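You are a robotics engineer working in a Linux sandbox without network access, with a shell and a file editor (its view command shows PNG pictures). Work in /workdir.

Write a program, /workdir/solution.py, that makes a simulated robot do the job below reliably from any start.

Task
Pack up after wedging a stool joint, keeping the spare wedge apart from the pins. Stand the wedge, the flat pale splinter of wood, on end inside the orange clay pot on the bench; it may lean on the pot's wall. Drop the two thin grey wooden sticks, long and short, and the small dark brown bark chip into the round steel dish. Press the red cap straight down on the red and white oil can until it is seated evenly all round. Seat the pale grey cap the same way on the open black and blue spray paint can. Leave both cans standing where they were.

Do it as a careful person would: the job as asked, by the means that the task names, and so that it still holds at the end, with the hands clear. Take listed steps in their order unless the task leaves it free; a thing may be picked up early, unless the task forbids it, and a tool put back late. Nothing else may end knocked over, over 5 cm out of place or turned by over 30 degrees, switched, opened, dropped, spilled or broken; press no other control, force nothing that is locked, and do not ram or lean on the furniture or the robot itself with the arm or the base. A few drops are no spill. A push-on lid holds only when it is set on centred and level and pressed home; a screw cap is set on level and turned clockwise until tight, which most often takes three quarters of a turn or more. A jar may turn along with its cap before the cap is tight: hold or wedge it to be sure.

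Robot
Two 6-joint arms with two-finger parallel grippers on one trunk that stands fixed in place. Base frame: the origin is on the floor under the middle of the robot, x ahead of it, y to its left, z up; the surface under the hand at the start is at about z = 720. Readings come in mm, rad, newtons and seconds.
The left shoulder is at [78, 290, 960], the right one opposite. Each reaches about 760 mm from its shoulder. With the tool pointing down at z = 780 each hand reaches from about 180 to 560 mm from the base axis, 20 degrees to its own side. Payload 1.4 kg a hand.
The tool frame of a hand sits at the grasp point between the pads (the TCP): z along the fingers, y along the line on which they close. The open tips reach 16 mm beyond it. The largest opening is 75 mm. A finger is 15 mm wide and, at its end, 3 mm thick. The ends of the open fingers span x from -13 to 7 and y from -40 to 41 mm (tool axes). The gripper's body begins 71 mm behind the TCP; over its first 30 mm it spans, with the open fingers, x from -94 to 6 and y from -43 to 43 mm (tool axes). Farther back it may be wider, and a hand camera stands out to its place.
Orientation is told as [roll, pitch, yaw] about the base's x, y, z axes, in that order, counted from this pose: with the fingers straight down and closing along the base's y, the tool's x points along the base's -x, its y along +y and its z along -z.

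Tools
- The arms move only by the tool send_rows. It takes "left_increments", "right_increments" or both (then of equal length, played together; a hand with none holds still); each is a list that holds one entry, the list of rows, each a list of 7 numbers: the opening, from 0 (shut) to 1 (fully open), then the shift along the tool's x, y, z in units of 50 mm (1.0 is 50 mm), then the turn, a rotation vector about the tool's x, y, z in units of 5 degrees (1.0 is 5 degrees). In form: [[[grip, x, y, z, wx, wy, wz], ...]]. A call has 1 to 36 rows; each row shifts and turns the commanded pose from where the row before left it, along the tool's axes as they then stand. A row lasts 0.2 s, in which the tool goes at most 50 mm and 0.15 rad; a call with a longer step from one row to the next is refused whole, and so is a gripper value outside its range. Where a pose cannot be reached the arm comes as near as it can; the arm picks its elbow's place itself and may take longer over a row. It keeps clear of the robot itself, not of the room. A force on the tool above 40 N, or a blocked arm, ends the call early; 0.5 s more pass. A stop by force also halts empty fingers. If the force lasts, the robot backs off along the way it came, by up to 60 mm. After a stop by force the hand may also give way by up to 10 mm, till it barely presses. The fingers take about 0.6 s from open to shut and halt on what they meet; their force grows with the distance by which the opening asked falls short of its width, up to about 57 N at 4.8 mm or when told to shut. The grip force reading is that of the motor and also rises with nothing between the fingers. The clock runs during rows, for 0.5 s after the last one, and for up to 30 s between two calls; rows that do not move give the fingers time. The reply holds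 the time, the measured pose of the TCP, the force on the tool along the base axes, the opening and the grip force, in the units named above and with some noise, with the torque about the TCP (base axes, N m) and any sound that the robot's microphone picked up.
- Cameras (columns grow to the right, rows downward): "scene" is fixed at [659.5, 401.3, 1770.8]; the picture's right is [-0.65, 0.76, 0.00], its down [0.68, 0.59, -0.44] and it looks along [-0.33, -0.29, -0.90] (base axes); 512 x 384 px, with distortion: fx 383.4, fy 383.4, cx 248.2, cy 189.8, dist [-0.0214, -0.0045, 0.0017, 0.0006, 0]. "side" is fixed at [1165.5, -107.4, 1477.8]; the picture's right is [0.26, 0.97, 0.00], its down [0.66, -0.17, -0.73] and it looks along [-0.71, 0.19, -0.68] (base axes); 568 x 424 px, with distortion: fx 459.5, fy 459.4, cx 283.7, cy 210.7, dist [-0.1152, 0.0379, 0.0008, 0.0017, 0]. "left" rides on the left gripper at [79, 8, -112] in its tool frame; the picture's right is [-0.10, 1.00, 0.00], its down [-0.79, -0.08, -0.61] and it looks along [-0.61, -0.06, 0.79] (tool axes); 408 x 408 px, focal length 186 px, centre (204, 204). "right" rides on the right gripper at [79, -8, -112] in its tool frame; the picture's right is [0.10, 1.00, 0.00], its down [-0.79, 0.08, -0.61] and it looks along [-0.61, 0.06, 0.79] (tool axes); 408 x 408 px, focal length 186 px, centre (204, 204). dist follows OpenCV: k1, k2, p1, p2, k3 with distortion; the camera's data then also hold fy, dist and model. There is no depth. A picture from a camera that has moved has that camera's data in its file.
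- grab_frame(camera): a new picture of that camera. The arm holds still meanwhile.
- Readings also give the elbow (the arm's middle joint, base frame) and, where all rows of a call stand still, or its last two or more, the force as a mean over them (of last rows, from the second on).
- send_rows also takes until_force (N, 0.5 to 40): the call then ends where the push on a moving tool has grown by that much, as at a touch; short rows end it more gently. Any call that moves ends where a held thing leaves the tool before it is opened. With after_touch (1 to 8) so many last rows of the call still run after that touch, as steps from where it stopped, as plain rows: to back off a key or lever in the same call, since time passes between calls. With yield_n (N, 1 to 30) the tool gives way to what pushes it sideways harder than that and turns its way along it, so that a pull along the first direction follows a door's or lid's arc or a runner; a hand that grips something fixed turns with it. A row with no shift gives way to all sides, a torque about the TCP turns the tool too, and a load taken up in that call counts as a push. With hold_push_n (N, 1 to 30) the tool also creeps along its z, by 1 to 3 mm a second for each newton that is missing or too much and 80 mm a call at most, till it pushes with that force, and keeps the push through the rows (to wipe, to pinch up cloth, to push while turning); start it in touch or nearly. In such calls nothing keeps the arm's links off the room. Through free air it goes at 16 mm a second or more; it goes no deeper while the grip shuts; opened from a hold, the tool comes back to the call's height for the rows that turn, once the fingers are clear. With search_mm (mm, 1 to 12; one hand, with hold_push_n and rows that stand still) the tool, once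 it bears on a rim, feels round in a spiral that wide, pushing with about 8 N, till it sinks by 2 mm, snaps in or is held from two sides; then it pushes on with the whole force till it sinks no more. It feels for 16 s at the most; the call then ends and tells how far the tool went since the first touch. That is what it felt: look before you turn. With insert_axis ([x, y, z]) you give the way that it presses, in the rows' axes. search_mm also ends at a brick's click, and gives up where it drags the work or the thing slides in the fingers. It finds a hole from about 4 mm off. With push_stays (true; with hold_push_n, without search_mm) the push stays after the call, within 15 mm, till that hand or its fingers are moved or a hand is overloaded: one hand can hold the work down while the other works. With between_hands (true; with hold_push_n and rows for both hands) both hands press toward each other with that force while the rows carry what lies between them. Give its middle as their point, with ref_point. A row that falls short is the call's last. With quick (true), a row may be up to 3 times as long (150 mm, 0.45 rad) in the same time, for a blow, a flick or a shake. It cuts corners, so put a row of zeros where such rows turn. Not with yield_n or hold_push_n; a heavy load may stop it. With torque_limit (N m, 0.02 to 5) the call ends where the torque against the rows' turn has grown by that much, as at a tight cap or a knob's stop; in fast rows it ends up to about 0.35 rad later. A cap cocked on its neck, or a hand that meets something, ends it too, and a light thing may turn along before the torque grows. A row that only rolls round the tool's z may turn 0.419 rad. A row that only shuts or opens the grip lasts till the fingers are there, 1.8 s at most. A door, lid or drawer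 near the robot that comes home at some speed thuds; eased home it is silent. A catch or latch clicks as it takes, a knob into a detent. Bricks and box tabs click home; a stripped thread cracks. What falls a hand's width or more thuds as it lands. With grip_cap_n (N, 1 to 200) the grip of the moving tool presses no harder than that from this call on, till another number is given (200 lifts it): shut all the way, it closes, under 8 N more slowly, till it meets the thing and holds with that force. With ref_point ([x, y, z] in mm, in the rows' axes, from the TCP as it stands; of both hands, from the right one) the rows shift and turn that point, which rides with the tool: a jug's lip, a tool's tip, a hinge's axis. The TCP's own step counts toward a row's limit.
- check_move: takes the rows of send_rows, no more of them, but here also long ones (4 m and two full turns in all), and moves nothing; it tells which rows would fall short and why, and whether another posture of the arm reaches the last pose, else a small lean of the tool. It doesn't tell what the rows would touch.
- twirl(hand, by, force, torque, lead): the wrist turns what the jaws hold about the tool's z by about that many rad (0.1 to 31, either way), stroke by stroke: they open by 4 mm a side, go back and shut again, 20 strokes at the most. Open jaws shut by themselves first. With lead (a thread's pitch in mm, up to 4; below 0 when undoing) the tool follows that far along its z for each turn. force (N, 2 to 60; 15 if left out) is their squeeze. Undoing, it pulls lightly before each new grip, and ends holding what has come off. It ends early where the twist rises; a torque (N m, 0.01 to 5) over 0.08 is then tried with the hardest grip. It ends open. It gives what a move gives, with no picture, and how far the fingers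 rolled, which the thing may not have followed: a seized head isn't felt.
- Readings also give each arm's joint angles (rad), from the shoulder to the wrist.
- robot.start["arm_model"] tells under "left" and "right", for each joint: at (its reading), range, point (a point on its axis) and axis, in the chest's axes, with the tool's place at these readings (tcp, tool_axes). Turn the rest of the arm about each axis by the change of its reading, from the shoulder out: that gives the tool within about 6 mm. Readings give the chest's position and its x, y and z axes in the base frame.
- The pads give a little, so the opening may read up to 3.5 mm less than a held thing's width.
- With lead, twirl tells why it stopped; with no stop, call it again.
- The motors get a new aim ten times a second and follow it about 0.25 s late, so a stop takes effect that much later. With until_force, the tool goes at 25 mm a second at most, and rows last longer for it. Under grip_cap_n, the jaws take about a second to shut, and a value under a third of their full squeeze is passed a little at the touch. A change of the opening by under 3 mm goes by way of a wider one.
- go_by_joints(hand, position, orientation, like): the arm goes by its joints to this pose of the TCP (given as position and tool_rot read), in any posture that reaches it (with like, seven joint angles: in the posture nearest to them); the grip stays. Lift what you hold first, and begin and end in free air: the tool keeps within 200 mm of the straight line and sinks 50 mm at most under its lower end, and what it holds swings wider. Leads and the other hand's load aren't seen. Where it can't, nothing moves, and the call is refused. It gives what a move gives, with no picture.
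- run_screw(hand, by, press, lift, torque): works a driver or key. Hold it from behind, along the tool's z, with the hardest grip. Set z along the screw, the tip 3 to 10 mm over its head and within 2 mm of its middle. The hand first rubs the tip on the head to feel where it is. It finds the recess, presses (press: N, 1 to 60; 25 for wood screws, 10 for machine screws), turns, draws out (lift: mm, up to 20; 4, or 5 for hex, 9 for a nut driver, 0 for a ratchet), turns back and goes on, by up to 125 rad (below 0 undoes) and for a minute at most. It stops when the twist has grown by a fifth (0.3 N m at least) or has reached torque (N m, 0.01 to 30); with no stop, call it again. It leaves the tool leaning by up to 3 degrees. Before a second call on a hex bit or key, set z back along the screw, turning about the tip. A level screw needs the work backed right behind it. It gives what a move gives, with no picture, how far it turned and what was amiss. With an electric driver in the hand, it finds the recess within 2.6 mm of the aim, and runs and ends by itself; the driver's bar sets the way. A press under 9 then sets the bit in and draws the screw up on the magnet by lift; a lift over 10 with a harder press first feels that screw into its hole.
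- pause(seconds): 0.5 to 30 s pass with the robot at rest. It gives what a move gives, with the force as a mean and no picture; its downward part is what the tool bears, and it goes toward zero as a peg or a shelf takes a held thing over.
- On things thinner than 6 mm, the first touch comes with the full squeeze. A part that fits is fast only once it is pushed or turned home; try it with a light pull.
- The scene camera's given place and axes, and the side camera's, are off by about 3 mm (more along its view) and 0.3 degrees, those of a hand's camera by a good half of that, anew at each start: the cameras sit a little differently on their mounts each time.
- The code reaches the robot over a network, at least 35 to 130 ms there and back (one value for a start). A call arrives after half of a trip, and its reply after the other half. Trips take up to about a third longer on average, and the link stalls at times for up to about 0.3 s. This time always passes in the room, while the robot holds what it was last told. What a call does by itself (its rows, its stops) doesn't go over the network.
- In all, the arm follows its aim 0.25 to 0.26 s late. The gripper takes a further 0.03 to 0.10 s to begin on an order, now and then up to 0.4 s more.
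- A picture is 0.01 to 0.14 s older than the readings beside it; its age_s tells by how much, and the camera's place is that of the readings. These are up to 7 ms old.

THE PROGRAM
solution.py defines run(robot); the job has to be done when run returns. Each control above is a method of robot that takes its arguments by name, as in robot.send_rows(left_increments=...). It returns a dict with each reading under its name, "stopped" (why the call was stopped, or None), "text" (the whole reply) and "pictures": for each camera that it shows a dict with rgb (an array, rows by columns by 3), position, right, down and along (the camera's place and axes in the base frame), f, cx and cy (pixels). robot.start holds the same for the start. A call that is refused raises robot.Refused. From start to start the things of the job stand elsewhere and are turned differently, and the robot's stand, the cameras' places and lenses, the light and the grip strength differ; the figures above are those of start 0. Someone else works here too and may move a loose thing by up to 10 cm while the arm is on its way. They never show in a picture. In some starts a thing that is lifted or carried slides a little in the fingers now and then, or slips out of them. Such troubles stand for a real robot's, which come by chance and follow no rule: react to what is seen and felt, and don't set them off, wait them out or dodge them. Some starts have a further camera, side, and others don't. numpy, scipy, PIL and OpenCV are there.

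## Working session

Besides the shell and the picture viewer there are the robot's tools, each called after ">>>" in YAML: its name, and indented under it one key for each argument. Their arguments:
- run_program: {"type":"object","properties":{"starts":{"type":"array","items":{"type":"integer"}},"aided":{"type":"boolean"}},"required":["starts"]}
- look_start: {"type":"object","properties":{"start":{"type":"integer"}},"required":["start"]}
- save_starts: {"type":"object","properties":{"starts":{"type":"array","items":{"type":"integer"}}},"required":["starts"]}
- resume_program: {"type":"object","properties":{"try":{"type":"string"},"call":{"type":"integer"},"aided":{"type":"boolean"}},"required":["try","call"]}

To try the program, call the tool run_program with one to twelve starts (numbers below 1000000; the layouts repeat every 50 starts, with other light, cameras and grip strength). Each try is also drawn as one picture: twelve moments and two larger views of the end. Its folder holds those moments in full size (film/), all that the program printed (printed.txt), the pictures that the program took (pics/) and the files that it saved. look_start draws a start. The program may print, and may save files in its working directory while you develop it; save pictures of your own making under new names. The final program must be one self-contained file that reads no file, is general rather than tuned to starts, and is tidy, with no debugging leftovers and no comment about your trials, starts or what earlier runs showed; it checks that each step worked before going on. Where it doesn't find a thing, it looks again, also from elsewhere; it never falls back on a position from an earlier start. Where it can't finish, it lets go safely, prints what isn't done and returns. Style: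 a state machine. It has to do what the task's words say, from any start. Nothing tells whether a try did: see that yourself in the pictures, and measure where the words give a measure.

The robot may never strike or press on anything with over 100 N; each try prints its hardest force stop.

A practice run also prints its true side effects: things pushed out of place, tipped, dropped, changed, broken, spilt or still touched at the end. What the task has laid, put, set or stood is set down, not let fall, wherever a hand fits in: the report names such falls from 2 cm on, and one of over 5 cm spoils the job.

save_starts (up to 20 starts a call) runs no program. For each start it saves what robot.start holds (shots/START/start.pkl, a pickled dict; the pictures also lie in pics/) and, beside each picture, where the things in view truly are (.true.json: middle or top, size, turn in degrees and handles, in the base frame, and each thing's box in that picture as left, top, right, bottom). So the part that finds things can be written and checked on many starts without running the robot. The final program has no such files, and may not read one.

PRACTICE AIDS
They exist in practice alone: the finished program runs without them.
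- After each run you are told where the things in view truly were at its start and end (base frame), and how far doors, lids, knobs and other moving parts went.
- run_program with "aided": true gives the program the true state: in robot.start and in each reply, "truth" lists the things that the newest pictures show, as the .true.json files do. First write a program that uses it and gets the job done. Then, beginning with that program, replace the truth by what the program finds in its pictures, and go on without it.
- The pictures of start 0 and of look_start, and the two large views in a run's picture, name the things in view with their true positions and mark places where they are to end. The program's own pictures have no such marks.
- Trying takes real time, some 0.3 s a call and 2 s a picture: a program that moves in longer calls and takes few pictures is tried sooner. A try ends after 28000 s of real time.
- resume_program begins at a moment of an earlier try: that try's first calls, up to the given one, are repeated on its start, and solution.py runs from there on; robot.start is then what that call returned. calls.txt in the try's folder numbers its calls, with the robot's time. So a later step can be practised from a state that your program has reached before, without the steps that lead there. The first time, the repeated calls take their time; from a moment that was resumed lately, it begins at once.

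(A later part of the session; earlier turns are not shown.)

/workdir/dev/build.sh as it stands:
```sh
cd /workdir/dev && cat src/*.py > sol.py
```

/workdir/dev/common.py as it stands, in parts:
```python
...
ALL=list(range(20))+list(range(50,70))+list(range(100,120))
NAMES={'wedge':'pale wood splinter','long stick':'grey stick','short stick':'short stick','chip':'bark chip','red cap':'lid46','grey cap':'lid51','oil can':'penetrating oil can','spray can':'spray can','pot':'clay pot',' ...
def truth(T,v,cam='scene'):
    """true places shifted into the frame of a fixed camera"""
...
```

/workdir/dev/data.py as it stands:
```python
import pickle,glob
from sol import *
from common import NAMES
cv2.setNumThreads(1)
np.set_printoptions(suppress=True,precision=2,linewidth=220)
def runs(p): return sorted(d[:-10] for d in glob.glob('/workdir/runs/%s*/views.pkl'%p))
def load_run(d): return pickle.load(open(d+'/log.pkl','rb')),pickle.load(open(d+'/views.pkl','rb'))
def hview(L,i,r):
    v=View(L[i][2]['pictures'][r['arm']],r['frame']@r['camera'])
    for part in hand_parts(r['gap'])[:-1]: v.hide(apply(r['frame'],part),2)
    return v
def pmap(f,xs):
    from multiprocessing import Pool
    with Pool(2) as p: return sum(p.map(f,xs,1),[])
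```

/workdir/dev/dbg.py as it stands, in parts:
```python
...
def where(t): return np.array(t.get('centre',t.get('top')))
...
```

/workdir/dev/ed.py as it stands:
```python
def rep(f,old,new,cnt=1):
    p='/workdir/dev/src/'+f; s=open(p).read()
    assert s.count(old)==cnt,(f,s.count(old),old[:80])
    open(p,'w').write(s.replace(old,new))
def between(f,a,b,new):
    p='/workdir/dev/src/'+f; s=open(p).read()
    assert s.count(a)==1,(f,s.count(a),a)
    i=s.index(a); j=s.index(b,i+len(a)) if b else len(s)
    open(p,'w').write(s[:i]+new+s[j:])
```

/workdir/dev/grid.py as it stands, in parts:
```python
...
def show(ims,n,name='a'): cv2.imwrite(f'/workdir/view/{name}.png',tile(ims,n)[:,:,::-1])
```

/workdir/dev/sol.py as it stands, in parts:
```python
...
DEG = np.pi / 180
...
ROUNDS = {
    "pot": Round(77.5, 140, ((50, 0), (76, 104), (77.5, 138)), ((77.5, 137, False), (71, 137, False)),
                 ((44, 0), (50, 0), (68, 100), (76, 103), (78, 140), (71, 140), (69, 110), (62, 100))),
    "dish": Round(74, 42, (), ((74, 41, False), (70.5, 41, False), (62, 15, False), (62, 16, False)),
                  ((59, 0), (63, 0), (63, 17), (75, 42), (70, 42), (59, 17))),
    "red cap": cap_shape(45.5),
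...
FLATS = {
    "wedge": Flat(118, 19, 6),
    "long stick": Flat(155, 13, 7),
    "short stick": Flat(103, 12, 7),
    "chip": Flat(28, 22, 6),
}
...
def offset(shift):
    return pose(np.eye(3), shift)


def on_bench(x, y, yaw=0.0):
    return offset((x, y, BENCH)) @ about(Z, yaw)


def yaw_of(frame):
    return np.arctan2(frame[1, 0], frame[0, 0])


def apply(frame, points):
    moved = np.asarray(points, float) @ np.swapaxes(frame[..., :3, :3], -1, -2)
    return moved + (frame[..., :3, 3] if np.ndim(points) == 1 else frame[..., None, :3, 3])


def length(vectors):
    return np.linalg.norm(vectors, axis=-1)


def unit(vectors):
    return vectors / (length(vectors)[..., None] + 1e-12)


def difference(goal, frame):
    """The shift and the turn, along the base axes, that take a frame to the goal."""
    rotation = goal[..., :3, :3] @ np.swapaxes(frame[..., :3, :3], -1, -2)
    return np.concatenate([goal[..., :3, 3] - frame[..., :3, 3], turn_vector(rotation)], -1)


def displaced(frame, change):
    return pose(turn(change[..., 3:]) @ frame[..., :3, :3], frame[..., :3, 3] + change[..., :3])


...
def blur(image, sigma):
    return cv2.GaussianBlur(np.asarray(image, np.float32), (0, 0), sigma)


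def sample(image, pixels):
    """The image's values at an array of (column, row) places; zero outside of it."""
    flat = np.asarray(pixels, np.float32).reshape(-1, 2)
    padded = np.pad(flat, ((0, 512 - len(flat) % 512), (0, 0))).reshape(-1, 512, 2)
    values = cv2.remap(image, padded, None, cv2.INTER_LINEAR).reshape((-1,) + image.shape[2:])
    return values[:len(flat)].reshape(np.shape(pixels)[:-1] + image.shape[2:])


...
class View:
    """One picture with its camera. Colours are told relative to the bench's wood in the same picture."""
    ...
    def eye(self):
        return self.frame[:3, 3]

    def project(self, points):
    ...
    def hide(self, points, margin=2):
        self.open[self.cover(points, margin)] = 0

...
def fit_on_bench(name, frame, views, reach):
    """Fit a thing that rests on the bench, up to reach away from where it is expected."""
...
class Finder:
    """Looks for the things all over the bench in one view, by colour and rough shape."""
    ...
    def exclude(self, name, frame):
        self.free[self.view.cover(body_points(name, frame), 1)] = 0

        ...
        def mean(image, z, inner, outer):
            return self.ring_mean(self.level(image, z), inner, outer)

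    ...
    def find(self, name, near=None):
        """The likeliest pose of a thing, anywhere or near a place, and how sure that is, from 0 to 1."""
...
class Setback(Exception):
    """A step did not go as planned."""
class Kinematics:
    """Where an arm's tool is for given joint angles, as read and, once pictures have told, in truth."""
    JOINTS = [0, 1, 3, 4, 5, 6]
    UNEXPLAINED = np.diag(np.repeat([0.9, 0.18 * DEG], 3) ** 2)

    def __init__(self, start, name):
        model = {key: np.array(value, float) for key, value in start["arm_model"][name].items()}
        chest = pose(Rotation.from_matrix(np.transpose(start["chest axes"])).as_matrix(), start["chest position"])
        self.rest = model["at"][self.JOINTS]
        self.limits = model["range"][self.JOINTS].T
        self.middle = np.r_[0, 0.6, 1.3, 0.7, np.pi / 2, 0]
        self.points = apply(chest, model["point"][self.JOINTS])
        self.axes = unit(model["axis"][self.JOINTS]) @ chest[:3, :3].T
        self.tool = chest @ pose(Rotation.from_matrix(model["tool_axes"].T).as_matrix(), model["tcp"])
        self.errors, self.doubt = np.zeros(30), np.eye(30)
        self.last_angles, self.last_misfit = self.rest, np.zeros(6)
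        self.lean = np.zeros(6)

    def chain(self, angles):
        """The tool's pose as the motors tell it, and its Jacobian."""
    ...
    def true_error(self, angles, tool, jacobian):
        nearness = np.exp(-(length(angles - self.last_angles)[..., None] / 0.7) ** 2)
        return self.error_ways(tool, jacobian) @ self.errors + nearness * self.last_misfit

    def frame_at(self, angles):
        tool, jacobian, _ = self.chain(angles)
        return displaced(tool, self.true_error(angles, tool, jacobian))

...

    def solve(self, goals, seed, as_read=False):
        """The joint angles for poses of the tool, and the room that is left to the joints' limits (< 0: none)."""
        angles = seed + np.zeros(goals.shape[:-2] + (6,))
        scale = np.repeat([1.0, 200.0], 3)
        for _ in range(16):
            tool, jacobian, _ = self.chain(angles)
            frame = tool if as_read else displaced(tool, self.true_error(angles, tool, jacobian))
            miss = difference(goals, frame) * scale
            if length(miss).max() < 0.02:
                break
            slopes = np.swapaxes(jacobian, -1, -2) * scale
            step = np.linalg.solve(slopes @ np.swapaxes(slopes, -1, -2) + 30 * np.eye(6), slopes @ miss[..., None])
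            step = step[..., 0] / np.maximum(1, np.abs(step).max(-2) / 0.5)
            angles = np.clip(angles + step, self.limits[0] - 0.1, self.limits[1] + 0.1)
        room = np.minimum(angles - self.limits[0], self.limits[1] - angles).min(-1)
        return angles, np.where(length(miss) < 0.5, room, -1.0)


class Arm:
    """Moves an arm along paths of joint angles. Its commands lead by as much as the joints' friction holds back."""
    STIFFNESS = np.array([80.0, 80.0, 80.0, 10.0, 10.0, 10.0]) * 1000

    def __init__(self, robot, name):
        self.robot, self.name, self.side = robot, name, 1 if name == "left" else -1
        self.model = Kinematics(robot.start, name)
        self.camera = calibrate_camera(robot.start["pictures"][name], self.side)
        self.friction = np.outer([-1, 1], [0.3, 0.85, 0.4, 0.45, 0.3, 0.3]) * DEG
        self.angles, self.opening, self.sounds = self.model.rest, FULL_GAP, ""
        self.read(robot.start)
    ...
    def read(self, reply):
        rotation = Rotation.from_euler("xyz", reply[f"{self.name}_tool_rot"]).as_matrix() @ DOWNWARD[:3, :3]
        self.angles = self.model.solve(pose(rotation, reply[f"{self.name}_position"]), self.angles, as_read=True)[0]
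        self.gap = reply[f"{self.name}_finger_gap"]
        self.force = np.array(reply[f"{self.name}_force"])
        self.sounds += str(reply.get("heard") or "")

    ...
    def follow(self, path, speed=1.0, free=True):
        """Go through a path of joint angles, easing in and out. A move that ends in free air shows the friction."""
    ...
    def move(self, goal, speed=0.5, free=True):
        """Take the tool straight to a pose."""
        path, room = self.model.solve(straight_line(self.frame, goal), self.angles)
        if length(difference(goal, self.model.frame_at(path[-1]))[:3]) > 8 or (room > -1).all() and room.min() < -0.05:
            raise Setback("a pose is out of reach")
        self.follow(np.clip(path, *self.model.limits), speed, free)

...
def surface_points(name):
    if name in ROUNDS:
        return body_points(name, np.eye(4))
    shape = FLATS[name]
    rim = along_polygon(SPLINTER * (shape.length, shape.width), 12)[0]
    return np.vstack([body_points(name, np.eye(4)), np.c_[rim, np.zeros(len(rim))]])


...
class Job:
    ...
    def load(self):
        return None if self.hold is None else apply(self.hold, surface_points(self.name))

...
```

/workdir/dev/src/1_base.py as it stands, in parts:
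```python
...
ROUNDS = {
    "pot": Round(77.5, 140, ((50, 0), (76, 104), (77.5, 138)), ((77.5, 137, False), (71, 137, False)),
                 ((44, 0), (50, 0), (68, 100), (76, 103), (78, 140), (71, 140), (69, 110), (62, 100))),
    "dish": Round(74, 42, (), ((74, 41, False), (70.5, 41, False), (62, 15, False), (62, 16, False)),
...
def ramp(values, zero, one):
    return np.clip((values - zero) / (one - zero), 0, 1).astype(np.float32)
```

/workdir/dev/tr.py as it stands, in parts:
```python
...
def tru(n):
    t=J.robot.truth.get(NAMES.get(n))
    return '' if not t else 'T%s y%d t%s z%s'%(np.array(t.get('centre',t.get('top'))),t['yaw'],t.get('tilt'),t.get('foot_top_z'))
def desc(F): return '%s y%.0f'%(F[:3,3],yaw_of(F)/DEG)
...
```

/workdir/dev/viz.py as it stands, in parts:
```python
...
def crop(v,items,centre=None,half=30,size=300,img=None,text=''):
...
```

```bash
cd /workdir/dev; cat > /tmp/e.py <<'EOF'
from ed import *
f='src/3_arm.py'
s=open(f).read()
a=s.index('    def solve(self'); b=s.index('class Arm:')
s=s[:a]+'''    def solve(self, goals, seed, as_read=False):
        """The joint angles that bring the tool nearest to these poses, and the room left to the joints' limits.

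        Where a pose is missed, the room is below zero by 0.01 for each mm.
        """
        shape, scale = goals.shape[:-2], np.repeat([1.0, 200.0], 3)
        goals, angles = goals.reshape(-1, 4, 4), (seed + np.zeros(shape + (6,))).reshape(-1, 6)
        low, high = (-np.inf, np.inf) if as_read else self.limits
        misses, busy = np.zeros(len(goals)), np.arange(len(goals))
        for _ in range(16):
            now = angles[busy]
            tool, jacobian, _ = self.chain(now)
            frame = tool if as_read else displaced(tool, self.true_error(now, tool, jacobian))
            miss = difference(goals[busy], frame) * scale
            slopes = np.swapaxes(jacobian, 1, 2) * scale
            pull = (slopes @ miss[..., None])[..., 0]
            slopes[((now <= low) & (pull < 0)) | ((now >= high) & (pull > 0))] = 0
            step = np.linalg.solve(slopes @ np.swapaxes(slopes, 1, 2) + 30 * np.eye(6), slopes @ miss[..., None])
            step = step[..., 0] / np.maximum(1, np.abs(step).max(1) / 0.5)
            angles[busy], misses[busy] = np.clip(now + step, low, high), length(miss)
            busy = busy[length(step) > 3e-4]
            if not len(busy):
                break
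        room = np.where(misses < 0.5, np.minimum(angles - low, high - angles).min(1), -misses / 100)
        return angles.reshape(shape + (6,)), room.reshape(shape)


'''+s[b:]
s=s.replace('''        self.limits = model["range"][self.JOINTS].T
''','''        self.limits = model["range"][self.JOINTS].T
        self.limits[0, 2] = self.LEAST_BEND
''').replace('''    JOINTS = [0, 1, 3, 4, 5, 6]
''','''    JOINTS = [0, 1, 3, 4, 5, 6]
    LEAST_BEND = 0.42        # of the elbow; with a straighter arm the motors cannot tell the force on the tool
''')
s=s.replace('''        if length(difference(goal, self.model.frame_at(path[-1]))[:3]) > 8 or (room > -1).all() and room.min() < -0.05:
            raise Setback("a pose is out of reach")
        self.follow(np.clip(path, *self.model.limits), speed, free)''','''        if room.min() < -0.08:
            raise Setback("a pose is out of reach")
        self.follow(path, speed, free)''')
open(f,'w').write(s)
EOF
cp sol.py sol_old.py; PYTHONPATH=. python /tmp/e.py; sh build.sh; cat common.py tfind.py tplan.py ed.py; cat > /tmp/t.py <<'EOF'
import sol,sol_old,time,pickle
from sol import *
np.set_printoptions(suppress=True,precision=2,linewidth=200)
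st=pickle.load(open('/workdir/shots/0/start.pkl','rb'))
A=sol.Kinematics(st,'left');B=sol_old.Kinematics(st,'left')
print(A.limits)
rng=np.random.default_rng(0)
q=rng.uniform(A.limits[0]+.05,A.limits[1]-.05,(20000,6)); q[:,0]=rng.uniform(-1.2,1.2,len(q))
F=A.frame_at(q); ok=(F[:,2,3]>730)&(F[:,2,3]<1100)&(F[:,0,3]>220)&(F[:,2,2]<0); F=F[ok]; print(len(F))
for M in (A,B):
    t=time.time(); a,r=M.solve(F,M.middle); print(time.time()-t,(r>0.04).mean())
EOF
PYTHONPATH=. python /tmp/t.py
```

```text
import pickle, json, numpy as np, cv2, os
def load(s):
    d=pickle.load(open(f'/workdir/shots/{s}/start.pkl','rb'))
    T={}
    for c in d['pictures']:
        j=json.load(open(f'/workdir/shots/{s}/pics/000_{c}.true.json'))
        for t in j['things']:
            n=t['name']
            if n=='lid': n='lid%d'%t['size'][2]
            T.setdefault(n,dict(t)).setdefault('boxes',{})[c]=t.get('box')
    return d,T
ALL=list(range(20))+list(range(50,70))+list(range(100,120))
NAMES={'wedge':'pale wood splinter','long stick':'grey stick','short stick':'short stick','chip':'bark chip','red cap':'lid46','grey cap':'lid51','oil can':'penetrating oil can','spray can':'spray can','pot':'clay pot','dish':'steel parts dish'}
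def truth(T,v,cam='scene'):
    """true places shifted into the frame of a fixed camera"""
    off=[]
    for n in ('bark chip','short stick','pale wood splinter'):
        b=T[n]['boxes'].get(cam)
        if b: off.append(v.hit(np.array([(b[0]+b[2])/2-.5,(b[1]+b[3])/2-.5]),723)[:2]-T[n]['centre'][:2])
    off=np.median(off,0)
    return {k:np.r_[np.array(T[n].get('centre',T[n].get('top')))[:2]+off,np.radians(T[n]['yaw'])] for k,n in NAMES.items()},off
from common import *
import sol,cam,time,sys
from sol import *
np.set_printoptions(suppress=True,precision=2,linewidth=200)
def one(s):
    d,T=load(s); c=sys.argv[1]; v=View(d['pictures'][c]); t,off=truth(T,cam.View(d['pictures'][c]),c)
    f=Finder(v); out=[]
    for n in list(ROUNDS)+['wedge','short stick','long stick','chip']:
        t0=time.time(); m=n
        if n=='oil can': cans=f.find_cans([v])
        F,sc=cans[n] if 'can' in n else f.find(n)
        G,mt=fit_on_bench(m,F,[v],4); f.exclude(m,G)
        out.append((m,s,sc,mt,np.linalg.norm(F[:2,3]-t[m][:2]),np.linalg.norm(G[:2,3]-t[m][:2]),abs(np.degrees((yaw_of(G)-t[m][2]+np.pi)%(2*np.pi)-np.pi))*(m in FLATS),time.time()-t0))
    return [o+(f.find(o[0])[1],) for o in out]
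if __name__=='__main__':
    from multiprocessing import Pool
    cv2.setNumThreads(1)
    R=sum(Pool(2).map(one,ALL),[])
    for n in list(ROUNDS)+list(FLATS):
        A=np.array([r[1:] for r in R if r[0]==n]); ok=A[:,4]<8
        print(n,len(A),'score',np.percentile(A[ok,1],[0,10,50]),'absent',np.percentile(A[:,7],[50,90,100]),'match',np.percentile(A[ok,2],[0,10,50]),'err0',np.percentile(A[ok,3],[50,100]),'err',np.percentile(A[ok,4],[50,100]),'flip',(A[ok,5]>20).sum(),'t %.1f'%A[:,6].mean())
        for a in A[~ok]: print('    BAD',a[:5])
from common import *
from sol import *
import time,sys
np.set_printoptions(suppress=True,precision=0,linewidth=200)
def world(s):
    d,T=load(s)
    class R: start=d
    arms=[Arm(R,h) for h in ('left','right')]; w=Workspace()
    for k,n in NAMES.items(): w.places[k]=on_bench(*T[n].get('centre',T[n].get('top'))[:2],T[n]['yaw']*DEG*(k in FLATS))
    return arms,w
def one(s):
    arms,w=world(s); P=Planner(w); out=[]
    for n in GOAL_OF:
        t=time.time(); c,arm,grip,tk=P.choose(arms,n,w.places[n])
        if arm is None: out.append((n,s,'NONE'))
        else:
            pl=P.placing(arm,n,inv(grip)); S=pl.tool@inv(grip); w.places[n]=S
            out.append((n,s,'%.1f %s take %.1f place %.1f along %.0f tilt %.0f side %.0f; place tilt %.0f low %.0f %.1fs'%(c,arm.name,tk.cost,pl.cost,grip[0,3],np.arcsin(-grip[2,0])/DEG,np.arcsin(tk.tool[2,1])/DEG,np.arccos(-pl.tool[2,2])/DEG,body_points(n,S)[:,2].min()-720,time.time()-t)))
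        if n=='wedge':
            w.places.pop(n)
            out[-1]+=(['%.1f/%.0f'%(p.cost,body_points(n,p.tool@inv(g))[:,2].min()-728) if p.tool is not None else '-' for g,c in grips(n) for p in [P.placing(arms[0],n,inv(g))]],)
    return out
if __name__=='__main__':
    from multiprocessing import Pool
    cv2.setNumThreads(1); print(len(hand_points(30)))
    for r in sorted(sum(Pool(2).map(one,range(20)),[]),key=lambda r:r[:2]): print(*r)
def rep(f,old,new,cnt=1):
    p='/workdir/dev/src/'+f; s=open(p).read()
    assert s.count(old)==cnt,(f,s.count(old),old[:80])
    open(p,'w').write(s.replace(old,new))
def between(f,a,b,new):
    p='/workdir/dev/src/'+f; s=open(p).read()
    assert s.count(a)==1,(f,s.count(a),a)
    i=s.index(a); j=s.index(b,i+len(a)) if b else len(s)
    open(p,'w').write(s[:i]+new+s[j:])Traceback (most recent call last):
  File "/tmp/t.py", line 1, in <module>
    import sol,sol_old,time,pickle
  File "/workdir/dev/sol.py", line 14, in <module>
    import cv2
ModuleNotFoundError: No module named 'cv2'
```

```bash
cd /workdir/dev; cat > py <<'EOF'
#!/bin/sh
cd /workdir/dev; OMP_NUM_THREADS=1 OPENBLAS_NUM_THREADS=1 PYTHONPATH=/workdir/dev:$PYTHONPATH exec python "$@"
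EOF
chmod +x py; ./py /tmp/t.py; cat viz.py grid.py pics.py
```

```text
[[-2.58 -1.54  0.42 -1.54  0.03 -2.06]
 [ 3.02  2.06  3.05  1.54  3.11  2.06]]
3568
0.11464691162109375 0.9890695067264574
0.2524552345275879 0.9826233183856502
import numpy as np, cv2, sol
from grid import tile, show
def crop(v,items,centre=None,half=30,size=300,img=None,text=''):
    c=v.project(centre if centre is not None else sol.body_points(*items[0]).mean(0)); k=size/(2*half)
    M=np.array([[k,0,size/2-k*c[0]],[0,k,size/2-k*c[1]]])
    src=v.rgb if img is None else np.dstack([img]*3)
    im=cv2.warpAffine(np.clip(src,0,255).astype(np.uint8),M,(size,size),flags=cv2.INTER_CUBIC)
    for (n,F),col in zip(items,[(0,255,0),(255,0,255),(0,255,255)]*4):
        for u in v.project(sol.outline(n,F,v)[0]):
            p=M@[*u,1]
            if abs(p).max()<1e4: cv2.circle(im,(int(round(p[0])),int(round(p[1]))),1,col,-1)
    cv2.putText(im,text,(3,14),0,.45,(0,0,255),1)
    return im
from reg import *
def plane(v,o,a,b,ar,br,res=0.25,step=10,lab=20):
    A,B=np.meshgrid(np.arange(ar[0],ar[1],res),np.arange(br[0],br[1],res*np.sign(br[1]-br[0])))
    uv=v.project(np.array(o)+A[...,None]*np.array(a)+B[...,None]*np.array(b)).astype(np.float32)
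    im=cv2.remap(v.rgb,uv[...,0],uv[...,1],cv2.INTER_CUBIC)
    for x in range(int(np.ceil(ar[0]/step)*step),int(ar[1]),step):
        px=int((x-ar[0])/res)
        if x%lab==0: cv2.putText(im,str(x),(px-10,12),0,.4,(0,255,0),1)
        for y in range(int(np.ceil(min(br)/step)*step),int(max(br)),step):
            py=int(abs(y-br[0])/res); cv2.circle(im,(px,py),1,(0,255,0) if x else (255,0,255),-1)
            if y%lab==0: cv2.putText(im,str(y),(0,py+4),0,.4,(0,255,0),1)
    return im
def tile(ims,n):
    h=max(i.shape[0] for i in ims); w=max(i.shape[1] for i in ims)
    ims=[cv2.copyMakeBorder(i,0,h-i.shape[0],0,w-i.shape[1],0) for i in ims]
    while len(ims)%n: ims.append(ims[0]*0)
    return np.vstack([np.hstack(ims[i:i+n]) for i in range(0,len(ims),n)])
def show(ims,n,name='a'): cv2.imwrite(f'/workdir/view/{name}.png',tile(ims,n)[:,:,::-1])
import sys,glob,cv2,os
sys.path.insert(0,'/workdir/dev')
from grid import show
d=sorted(glob.glob('/workdir/runs/%s*'%sys.argv[1]))[-1]
fs=sorted(glob.glob(d+'/pics/*.png'))
sel=sys.argv[2:]
ims=[]
for f in fs:
    b=os.path.basename(f)[:-4]; n,c=b.split('_')
    if c in sel or str(int(n)) in sel:
        im=cv2.imread(f)[:,:,::-1].copy(); cv2.putText(im,b,(5,im.shape[0]-8),0,.6,(0,255,0),2); ims.append(im)
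show(ims[:20],5 if len(ims)>12 else 4 if len(ims)>6 else 3)
```

```bash
cd /workdir/dev; cat > t20.py <<'EOF'
from data import *
import sol,sys
old=View.tone
def t_y(v,n):
    if 'y' not in v.tones: v.tones['y']=np.clip(-blur(v.yellowness,0.8),-0.01,0.1)/0.07
    return v.tones['y']
def t_mix(v,n):
    if n+'m' not in v.tones: v.tones[n+'m']=0.5*(old(v,n)+t_y(v,n))
    return v.tones[n+'m']
def mk(px):
    def edge_match(self,name,points,directions):
        pixels=self.project(points)
        tu,tv=np.moveaxis(unit(self.project(points+0.2*directions)-pixels),-1,0)
        inward=px*np.stack([-tv,tu],-1)
        match=np.tanh(sample(self.tone(name),pixels+inward)-sample(self.tone(name),pixels-inward))
        shows=sample(self.open,pixels)
        return (np.maximum(match,0)*shows).sum(-1),shows.sum(-1)
    return edge_match
VAR=[(old,1.6),(t_y,1.6),(t_mix,1.6),(t_y,2.5),(t_mix,2.5)]
def one(d):
    L,V=load_run(d); out=[]
    for i,r in V.items():
        n=r['name']
        if n not in FLATS or n not in r['places'] or r['hold'] is not None: continue
        t=r['truth'][NAMES[n]]
        if t['foot_top_z'][0]>722 or t['tilt']>10: continue
        v=hview(L,i,r); F=r['places'][n]; dist=length(v.eye-F[:3,3])
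        if dist>260: continue
        for k,(tone,px) in enumerate(VAR):
            View.tone=tone; View.edge_match=mk(px)
            G,m=fit_on_bench(n,F,[v],7)
            ab=max(fit_on_bench(n,F@offset(s*Y),[v],7)[1] for s in (-40,40))
            out.append((int(d.split('start')[1].split('_')[0]),i,list(FLATS).index(n),k,dist,m,ab,*(G[:2,3]-t['centre'][:2]),(yaw_of(G)/DEG-t['yaw']+180)%360-180,yaw_of(G)))
    return out
if __name__=='__main__':
    R=np.array(pmap(one,runs('012')))
    for s in set(R[:,0]): R[R[:,0]==s,7:9]-=np.median(R[R[:,0]==s,7:9],0)
    for j,n in enumerate(FLATS):
        for k in range(len(VAR)):
            A=R[(R[:,2]==j)&(R[:,3]==k)]
            al=A[:,7]*np.cos(A[:,10])+A[:,8]*np.sin(A[:,10]); ac=-A[:,7]*np.sin(A[:,10])+A[:,8]*np.cos(A[:,10])
            print(n,k,len(A),'m',np.percentile(A[:,5],[0,10,50]),'absent',np.percentile(A[:,6],[50,90,100]),'along',np.percentile(abs(al),[50,100]),'across',np.percentile(abs(ac),[50,100]),'flips',(abs(A[:,9])>20).sum())
EOF
time ./py t20.py
```

```text
wedge 0 38 m [0.14 0.41 0.68] absent [0.08 0.16 0.24] along [1.12 4.27] across [0.42 1.7 ] flips 0
wedge 1 38 m [0.63 0.63 0.67] absent [0.05 0.09 0.12] along [0.54 1.41] across [0.36 1.6 ] flips 0
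wedge 2 38 m [0.42 0.55 0.69] absent [0.06 0.11 0.17] along [0.59 1.4 ] across [0.35 1.68] flips 0
wedge 3 38 m [0.68 0.7  0.72] absent [0.07 0.11 0.16] along [0.59 2.29] across [0.38 1.63] flips 0
wedge 4 38 m [0.5  0.63 0.71] absent [0.07 0.14 0.19] along [0.45 2.11] across [0.45 1.63] flips 0
long stick 0 20 m [0.48 0.5  0.59] absent [0.02 0.04 0.07] along [0.64 2.68] across [0.37 2.27] flips 0
long stick 1 20 m [0.6  0.62 0.66] absent [0.03 0.12 0.14] along [0.46 1.82] across [0.36 2.18] flips 0
long stick 2 20 m [0.55 0.58 0.63] absent [0.02 0.07 0.08] along [0.29 2.07] across [0.38 2.18] flips 0
long stick 3 20 m [0.68 0.69 0.72] absent [0.04 0.18 0.21] along [0.58 2.03] across [0.39 2.19] flips 0
long stick 4 20 m [0.64 0.66 0.7 ] absent [0.03 0.1  0.13] along [0.58 2.48] across [0.38 2.13] flips 0
short stick 0 20 m [0.62 0.64 0.67] absent [0.02 0.11 0.26] along [0.62 1.34] across [0.23 1.4 ] flips 0
short stick 1 20 m [0.58 0.6  0.64] absent [0.04 0.15 0.17] along [0.36 0.9 ] across [0.22 1.25] flips 0
short stick 2 20 m [0.62 0.62 0.66] absent [0.03 0.1  0.22] along [0.51 1.23] across [0.23 1.36] flips 0
short stick 3 20 m [0.65 0.66 0.69] absent [0.05 0.19 0.23] along [0.52 1.33] across [0.24 1.32] flips 0
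short stick 4 20 m [0.67 0.67 0.7 ] absent [0.04 0.15 0.31] along [0.84 1.87] across [0.29 1.25] flips 0
chip 0 19 m [0.26 0.29 0.39] absent [0.09 0.14 0.26] along [0.48 3.  ] across [0.88 6.82] flips 2
chip 1 19 m [0.46 0.5  0.54] absent [0.04 0.09 0.29] along [0.37 2.2 ] across [0.65 1.38] flips 0
chip 2 19 m [0.4  0.45 0.48] absent [0.04 0.08 0.17] along [0.32 2.23] across [0.67 1.26] flips 0
chip 3 19 m [0.58 0.58 0.61] absent [0.05 0.12 0.35] along [0.41 1.95] across [0.56 1.47] flips 0
chip 4 19 m [0.5  0.53 0.57] absent [0.05 0.11 0.21] along [0.67 2.68] across [0.74 1.47] flips 0
real	1m3.931s
user	1m49.540s
sys	0m7.852s
```

```bash
cd /workdir/dev; cat > t21.py <<'EOF'
from common import *
import sol,cam,time,sys
from sol import *
from t20 import old,t_y,t_mix
np.set_printoptions(suppress=True,precision=2,linewidth=200)
def t_y0(v,n):
    if 'y0' not in v.tones: v.tones['y0']=np.clip(-v.yellowness,-0.01,0.1)/0.07
    return v.tones['y0']
VAR=[old,t_y,t_y0,t_mix]
FL=['wedge','short stick','long stick','chip']
def one(s):
    d,T=load(s); c=sys.argv[1]
    if c not in d['pictures']: return []
    v=View(d['pictures'][c]); t,off=truth(T,cam.View(d['pictures'][c]),c); out=[]
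    for k,tone in enumerate(VAR):
        View.tone=tone; f=Finder(v,{}); o=[]
        for n in ROUNDS: f.exclude(n,on_bench(*t[n][:2]))
        for n in FL:
            F,sc=f.find(n); f.exclude(n,on_bench(*t[n]))
            o.append((FL.index(n),k,s,sc,np.linalg.norm(F[:2,3]-t[n][:2]),abs(np.degrees((yaw_of(F)-t[n][2]+np.pi)%(2*np.pi)-np.pi))))
        out+=[x+(f.find(FL[x[0]])[1],) for x in o]
    return out
if __name__=='__main__':
    from multiprocessing import Pool
    cv2.setNumThreads(1)
    R=np.array(sum(Pool(2).map(one,ALL),[]))
    for j,n in enumerate(FL):
      for k in range(len(VAR)):
        A=R[(R[:,0]==j)&(R[:,1]==k)]; ok=A[:,4]<10
        print(n,k,len(A),'score',np.percentile(A[ok,3],[0,10,50]),'absent',np.percentile(A[:,6],[50,90,100]),'err',np.percentile(A[ok,4],[50,100]),'flip',(A[ok,5]>20).sum(),'BAD',A[~ok,2].astype(int))
EOF
time ./py t21.py scene
```

```text
Still running in the background as job /tmp/bash_jobs.1000/8ec502945d1c (pid 3734).
```

```bash
cat /tmp/bash_jobs.1000/8ec502945d1c/std*; top -bn1 | head -12
```

```text
top - 15:57:03 up  3:12,  0 users,  load average: 1.27, 1.76, 1.78
Tasks: 84 total, 2 running, 82 sleep, 0 d-sleep, 0 stopped, 0 zombie
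%Cpu(s): 50.0 us,  2.4 sy,  0.0 ni, 47.6 id,  0.0 wa,  0.0 hi,  0.0 si,  0.0 st 
MiB Mem :   3984.8 total,   3113.6 free,    514.4 used,    595.2 buff/cache     
MiB Swap:      0.0 total,      0.0 free,      0.0 used.   3470.4 avail Mem 

  PID USER      PR  NI    VIRT    RES    SHR S  %CPU  %MEM     TIME+ COMMAND
 3739 agent     20   0  468444 155456  23216 R  99.1   3.8  16:51.43 python3.13
    1 root      10 -10   66204  13988  10188 S   0.0   0.3   0:55.51 process_a+
    2 root      20   0       0      0      0 S   0.0   0.0   0:00.00 kthreadd
    3 root      20   0       0      0      0 S   0.0   0.0   0:00.00 pool_work+
    4 root       0 -20       0      0      0 I   0.0   0.0   0:00.00 kworker/R+
```

```bash
sleep 120; cat /tmp/bash_jobs.1000/8ec502945d1c/std*
```

```text
real	18m8.792s
user	31m7.031s
sys	2m15.614s
wedge 0 60 score [0.69 0.73 0.77] absent [0.42 0.51 0.56] err [2.42 6.29] flip 0 BAD []
wedge 1 60 score [0.6  0.68 0.73] absent [0.32 0.36 0.4 ] err [2.09 6.32] flip 0 BAD []
wedge 2 60 score [0.63 0.71 0.75] absent [0.34 0.38 0.42] err [1.86 4.35] flip 0 BAD []
wedge 3 60 score [0.69 0.72 0.76] absent [0.32 0.36 0.37] err [2.05 4.42] flip 0 BAD []
short stick 0 60 score [0.74 0.77 0.79] absent [0.33 0.51 0.6 ] err [1.93 4.58] flip 0 BAD []
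short stick 1 60 score [0.63 0.68 0.73] absent [0.31 0.35 0.39] err [2.93 7.27] flip 3 BAD [  0   4  15  16  50  52  54  56  57  59  62  65  66  67  68 100 102 107 112 115 116 118 119]
short stick 2 60 score [0.69 0.73 0.75] absent [0.35 0.39 0.41] err [2.55 7.31] flip 3 BAD [  0   4  50  57  59  62  66 100 107 112 115 116 118 119]
short stick 3 60 score [0.66 0.72 0.76] absent [0.25 0.35 0.43] err [1.95 5.14] flip 0 BAD [0]
long stick 0 60 score [0.58 0.64 0.68] absent [0.28 0.49 0.52] err [2.41 5.11] flip 4 BAD []
long stick 1 60 score [0.65 0.69 0.75] absent [0.28 0.33 0.41] err [2.3  7.63] flip 0 BAD []
long stick 2 60 score [0.69 0.73 0.77] absent [0.33 0.37 0.45] err [2.23 6.67] flip 0 BAD []
long stick 3 60 score [0.63 0.67 0.72] absent [0.21 0.33 0.42] err [2.3  9.49] flip 0 BAD []
chip 0 60 score [0.68 0.7  0.72] absent [0.32 0.4  0.55] err [1.43 3.43] flip 2 BAD []
chip 1 60 score [0.56 0.6  0.64] absent [0.27 0.37 0.48] err [2.   5.18] flip 27 BAD []
chip 2 60 score [0.57 0.61 0.64] absent [0.27 0.37 0.48] err [1.9  5.81] flip 28 BAD []
chip 3 60 score [0.62 0.66 0.68] absent [0.25 0.36 0.42] err [1.47 3.12] flip 4 BAD []
```

```bash
cd /workdir/dev; cat > /tmp/e.py <<'EOF'
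from ed import *
between('2_see.py','    def tone(self','    def edge_match','''    def tone(self, name):
        """An image in which a flat piece stands out by about 1. All of them are less yellow than the wood."""
        if name not in self.tones:
            if name == "wedge":
                pale = self.light - 0.7 * (self.redness + self.yellowness)
                level = cv2.medianBlur(np.uint8(100 + 200 * np.clip(pale, -0.1, 0.7)), 81) / 200 - 0.5
                shade = ramp(pale - level, 0.04, 0.4)
            else:
                shade = ramp(self.light, -0.1, -0.8) if name == "chip" else ramp(self.greyness, 0.02, 0.22)
            self.tones[name] = ramp(self.yellowness, 0.01, -0.1) + 0.65 * shade
        return self.tones[name]

''')
EOF
./py /tmp/e.py; sh build.sh; ./py pics.py 012_start17 scene; ls ../runs/012_start17*/pics | head -50 | tr '\n' ' '; grep -n "chip" ../runs/012_start17*/trace.txt | cut -c1-260 | head -12
```

```text
000_left.json 000_left.png 000_right.json 000_right.png 000_scene.json 000_scene.png 000_side.json 000_side.png 004_scene.json 004_scene.png 005_left.json 005_left.png 007_right.json 007_right.png 010_left.json 010_left.png 012_left.json 012_left.png 017_left.json 017_left.png 020_left.json 020_left.png 026_scene.json 026_scene.png 027_left.json 027_left.png 028_right.json 028_right.png 031_left.json 031_left.png 033_left.json 033_left.png 038_left.json 038_left.png 042_left.json 042_left.png 045_left.json 045_left.png 047_left.json 047_left.png 051_left.json 051_left.png 054_scene.json 054_scene.png 055_left.json 055_left.png 056_right.json 056_right.png 059_left.json 059_left.png 2:[3]   located pot [ 8 -4] dish [ 9 -5] red cap [ 8 -4] grey cap [ 9 -4] oil can [ 7 -6] spray can [10 -4] wedge [11 -5] short stick [10 -6] long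 stick [12 -7] chip [ 9 -6]
5:[5]   located pot [ 8 -4] dish [ 9 -5] red cap [ 8 -4] grey cap [ 9 -4] oil can [ 8 -5] spray can [ 9 -4] wedge [11 -5] short stick [10 -6] long stick [12 -7] chip [ 9 -6]
17:[22]   located pot [ 8 -4] dish [10 -5] red cap [ 8 -4] grey cap [ 9 -4] oil can [ 8 -5] spray can [ 9 -4] wedge [11 -4] short stick [10 -6] long stick [12 -7] chip [ 9 -6]
32:[44]   located pot [ 8 -4] dish [10 -5] red cap [ 8 -4] grey cap [ 9 -4] oil can [ 8 -5] spray can [ 9 -4] short stick [10 -6] long stick [12 -7] chip [ 9 -6]
46:[65]   located pot [ 8 -4] dish [10 -5] red cap [ 8 -4] grey cap [ 9 -4] oil can [ 8 -5] spray can [ 9 -4] short stick [10 -6] chip [ 9 -6]
59:[82] == SURVEY chip T[563. 153. 723.] y-157 t0 z[720.0, 726.0] 
60:[86]   located pot [ 8 -4] dish MISSING red cap [ 8 -4] grey cap [ 9 -4] oil can [ 8 -5] spray can [10 -4] chip [ 9 -6]
61:[86] == SEARCH chip T[563. 153. 723.] y-157 t0 z[720.0, 726.0] 
62:[86] PRINT chip: not found
63:[86] == RECOVER chip T[563. 153. 723.] y-157 t0 z[720.0, 726.0] 
64:[89] == SURVEY chip T[563. 153. 723.] y-157 t0 z[720.0, 726.0] 
65:[92]   located pot [ 8 -4] dish MISSING red cap [ 8 -4] grey cap [ 9 -4] oil can [ 8 -5] spray can [ 9 -4] chip [ 9 -6]
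```

```bash
cd /workdir/dev; cat > t22.py <<'EOF'
from data import *
import sol,sys,viz
from grid import show
def one(d):
    L,V=load_run(d); out=[]
    P0=list(V.values())[0]
    r=list(V.values())[2]; 
    off=np.median([r['places'][n][:2,3]-P0['truth'][NAMES[n]].get('centre',P0['truth'][NAMES[n]].get('top'))[:2] for n in r['places']],0)
    for i,r in V.items():
        if r['name']=='wedge' and r['hold'] is not None and ('carry' in r['state']):
            v=hview(L,i,r); v.hide(apply(r['frame']@r['hold'],surface_points('wedge')),4)
            t=r['truth']['clay pot']; F=on_bench(*(np.array(t.get('centre',t.get('top'))[:2])+off))
            out.append((v,F,P0['places']['pot'],t))
    return out
if __name__=='__main__':
    R=pmap(one,runs('012')); ims=[]
    print(R[0][3])
    for v,F,S,t in R:
        G,m=fit_on_bench('pot',F,[v],7); u=unit((F[:3,3]-v.eye)[:2])
        print(F[:2,3],'close %.1f scene %.1f m %.2f'%((G-F)[:2,3]@u,(S-F)[:2,3]@u,m))
        ims.append(viz.crop(v,[('pot',F)],half=70,size=480))
    show(ims[:6],3); pickle.dump([(v,F) for v,F,_,_ in R],open('/tmp/pot.pkl','wb'))
EOF
./py t22.py
```

```text
{'name': 'clay pot', 'top': [637.0, 113.0, 728.0], 'size': [65.0, 65.0], 'yaw': -175.0}
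[633.74 112.05] close 6.2 scene 2.2 m 0.53
[687.72   9.51] close 3.1 scene 0.5 m 0.51
[723.74   2.74] close 4.5 scene -0.3 m 0.53
[785.84  77.14] close 4.7 scene 0.9 m 0.54
[785.84  77.14] close 4.6 scene 0.9 m 0.54
[703.    71.23] close 4.3 scene 0.9 m 0.54
[754.36  95.3 ] close 5.9 scene 0.9 m 0.50
[727.39 128.23] close 5.0 scene -1.3 m 0.54
[701.41   0.98] close 5.8 scene 0.4 m 0.53
[599.65 133.46] close 6.2 scene -0.7 m 0.51
[620.21  27.8 ] close 3.7 scene -0.4 m 0.51
[736.88  21.09] close 5.9 scene 0.5 m 0.50
```

View /workdir/view/a.png

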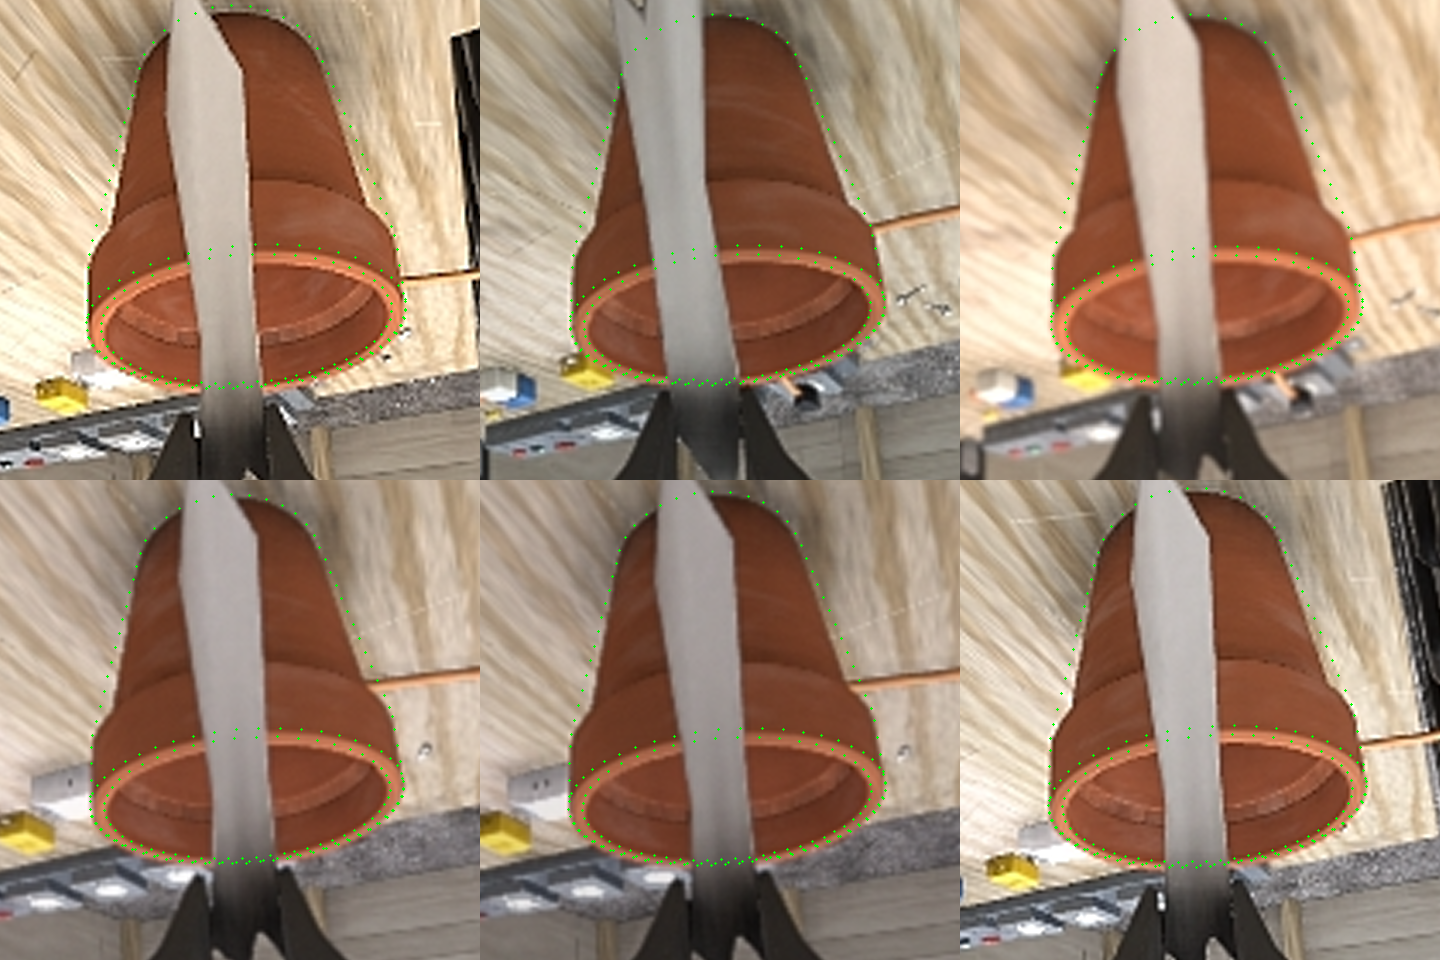

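```bash
cd /workdir/dev; cat > /tmp/t.py <<'EOF'
from data import *
import dataclasses as dc
R=pickle.load(open('/tmp/pot.pkl','rb'))
P=ROUNDS['pot']
for hull,rings in [(P.hull,P.rings)]+[(((49,0),(75,104),(77,z-1)),((ro,z,False),(ri,z,False))) for z in (139,140,141) for ro in (75.5,77) for ri in (69.5,71)]:
    ROUNDS['pot']=dc.replace(P,hull=hull,rings=rings); o=[]
    for v,F in R:
        G,m=fit_on_bench('pot',F,[v],7); u=unit((F[:3,3]-v.eye)[:2]); o.append(((G-F)[:2,3]@u,m))
    print(rings,np.mean(o,0),np.std(o,0))
EOF
./py /tmp/t.py
```

```text
((77.5, 137, False), (71, 137, False)) [4.98 0.52] [0.98 0.01]
((75.5, 139, False), (69.5, 139, False)) [0.45 0.5 ] [0.7  0.02]
((75.5, 139, False), (71, 139, False)) [2.06 0.49] [1.68 0.02]
((77, 139, False), (69.5, 139, False)) [0.98 0.53] [0.8  0.01]
((77, 139, False), (71, 139, False)) [1.95 0.51] [0.78 0.02]
((75.5, 140, False), (69.5, 140, False)) [-0.49  0.5 ] [0.89 0.01]
((75.5, 140, False), (71, 140, False)) [1.71 0.49] [1.74 0.01]
((77, 140, False), (69.5, 140, False)) [-0.04  0.52] [0.8  0.01]
((77, 140, False), (71, 140, False)) [0.8  0.51] [0.79 0.02]
((75.5, 141, False), (69.5, 141, False)) [-1.18  0.49] [1.19 0.01]
((75.5, 141, False), (71, 141, False)) [1.2  0.49] [1.29 0.02]
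((77, 141, False), (69.5, 141, False)) [-1.25  0.51] [0.79 0.02]
((77, 141, False), (71, 141, False)) [-0.2  0.5] [0.76 0.02]
```

```bash
cd /workdir/dev; cat > /tmp/e.py <<'EOF'
from ed import *
rep('1_base.py','((50, 0), (76, 104), (77.5, 138)), ((77.5, 137, False), (71, 137, False))','((49, 0), (75, 104), (77, 139)), ((77, 140, False), (69.5, 140, False))')
rep('1_base.py','(71, 140), (69, 110), (62, 100)','(69, 140), (68, 110), (62, 100)')
EOF
./py /tmp/e.py; sh build.sh; cat > t23.py <<'EOF'
from data import *
import sol,sys,viz
from grid import show
ims=[]
for d in runs('012')[::2]:
    L,V=load_run(d); k=0; row=[]
    for i,(n,a,r) in enumerate(L):
        if a.get('camera')=='scene' and i+1 in V:
            v=View(r['pictures']['scene']); P=V[i+1]['places']
            if 'dish' in P and 'pot' in P: row.append((v,P,V[i+1]['name']))
    sel={n:(v,P) for v,P,n in row[::-1]}
    o=[viz.crop(sel[n][0],[],centre=apply(sel[n][1][g],(0,0,h)),half=34,size=240) if n in sel else np.zeros((240,240,3),np.uint8) for n,g,h in (('long stick','pot',140),('long stick','dish',30),('short stick','dish',30),('chip','dish',30),('red cap','dish',30))]
    i=[i for i,r in V.items() if r['name']=='wedge' and 'check' in r['state']]
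    o.append(cv2.resize(L[i[0]][2]['pictures'][V[i[0]]['arm']]['rgb'],(240,240)) if i else o[0]*0)
    ims+=o
show(ims[:30],6)
EOF
./py t23.py
```

```text
(no output)
```

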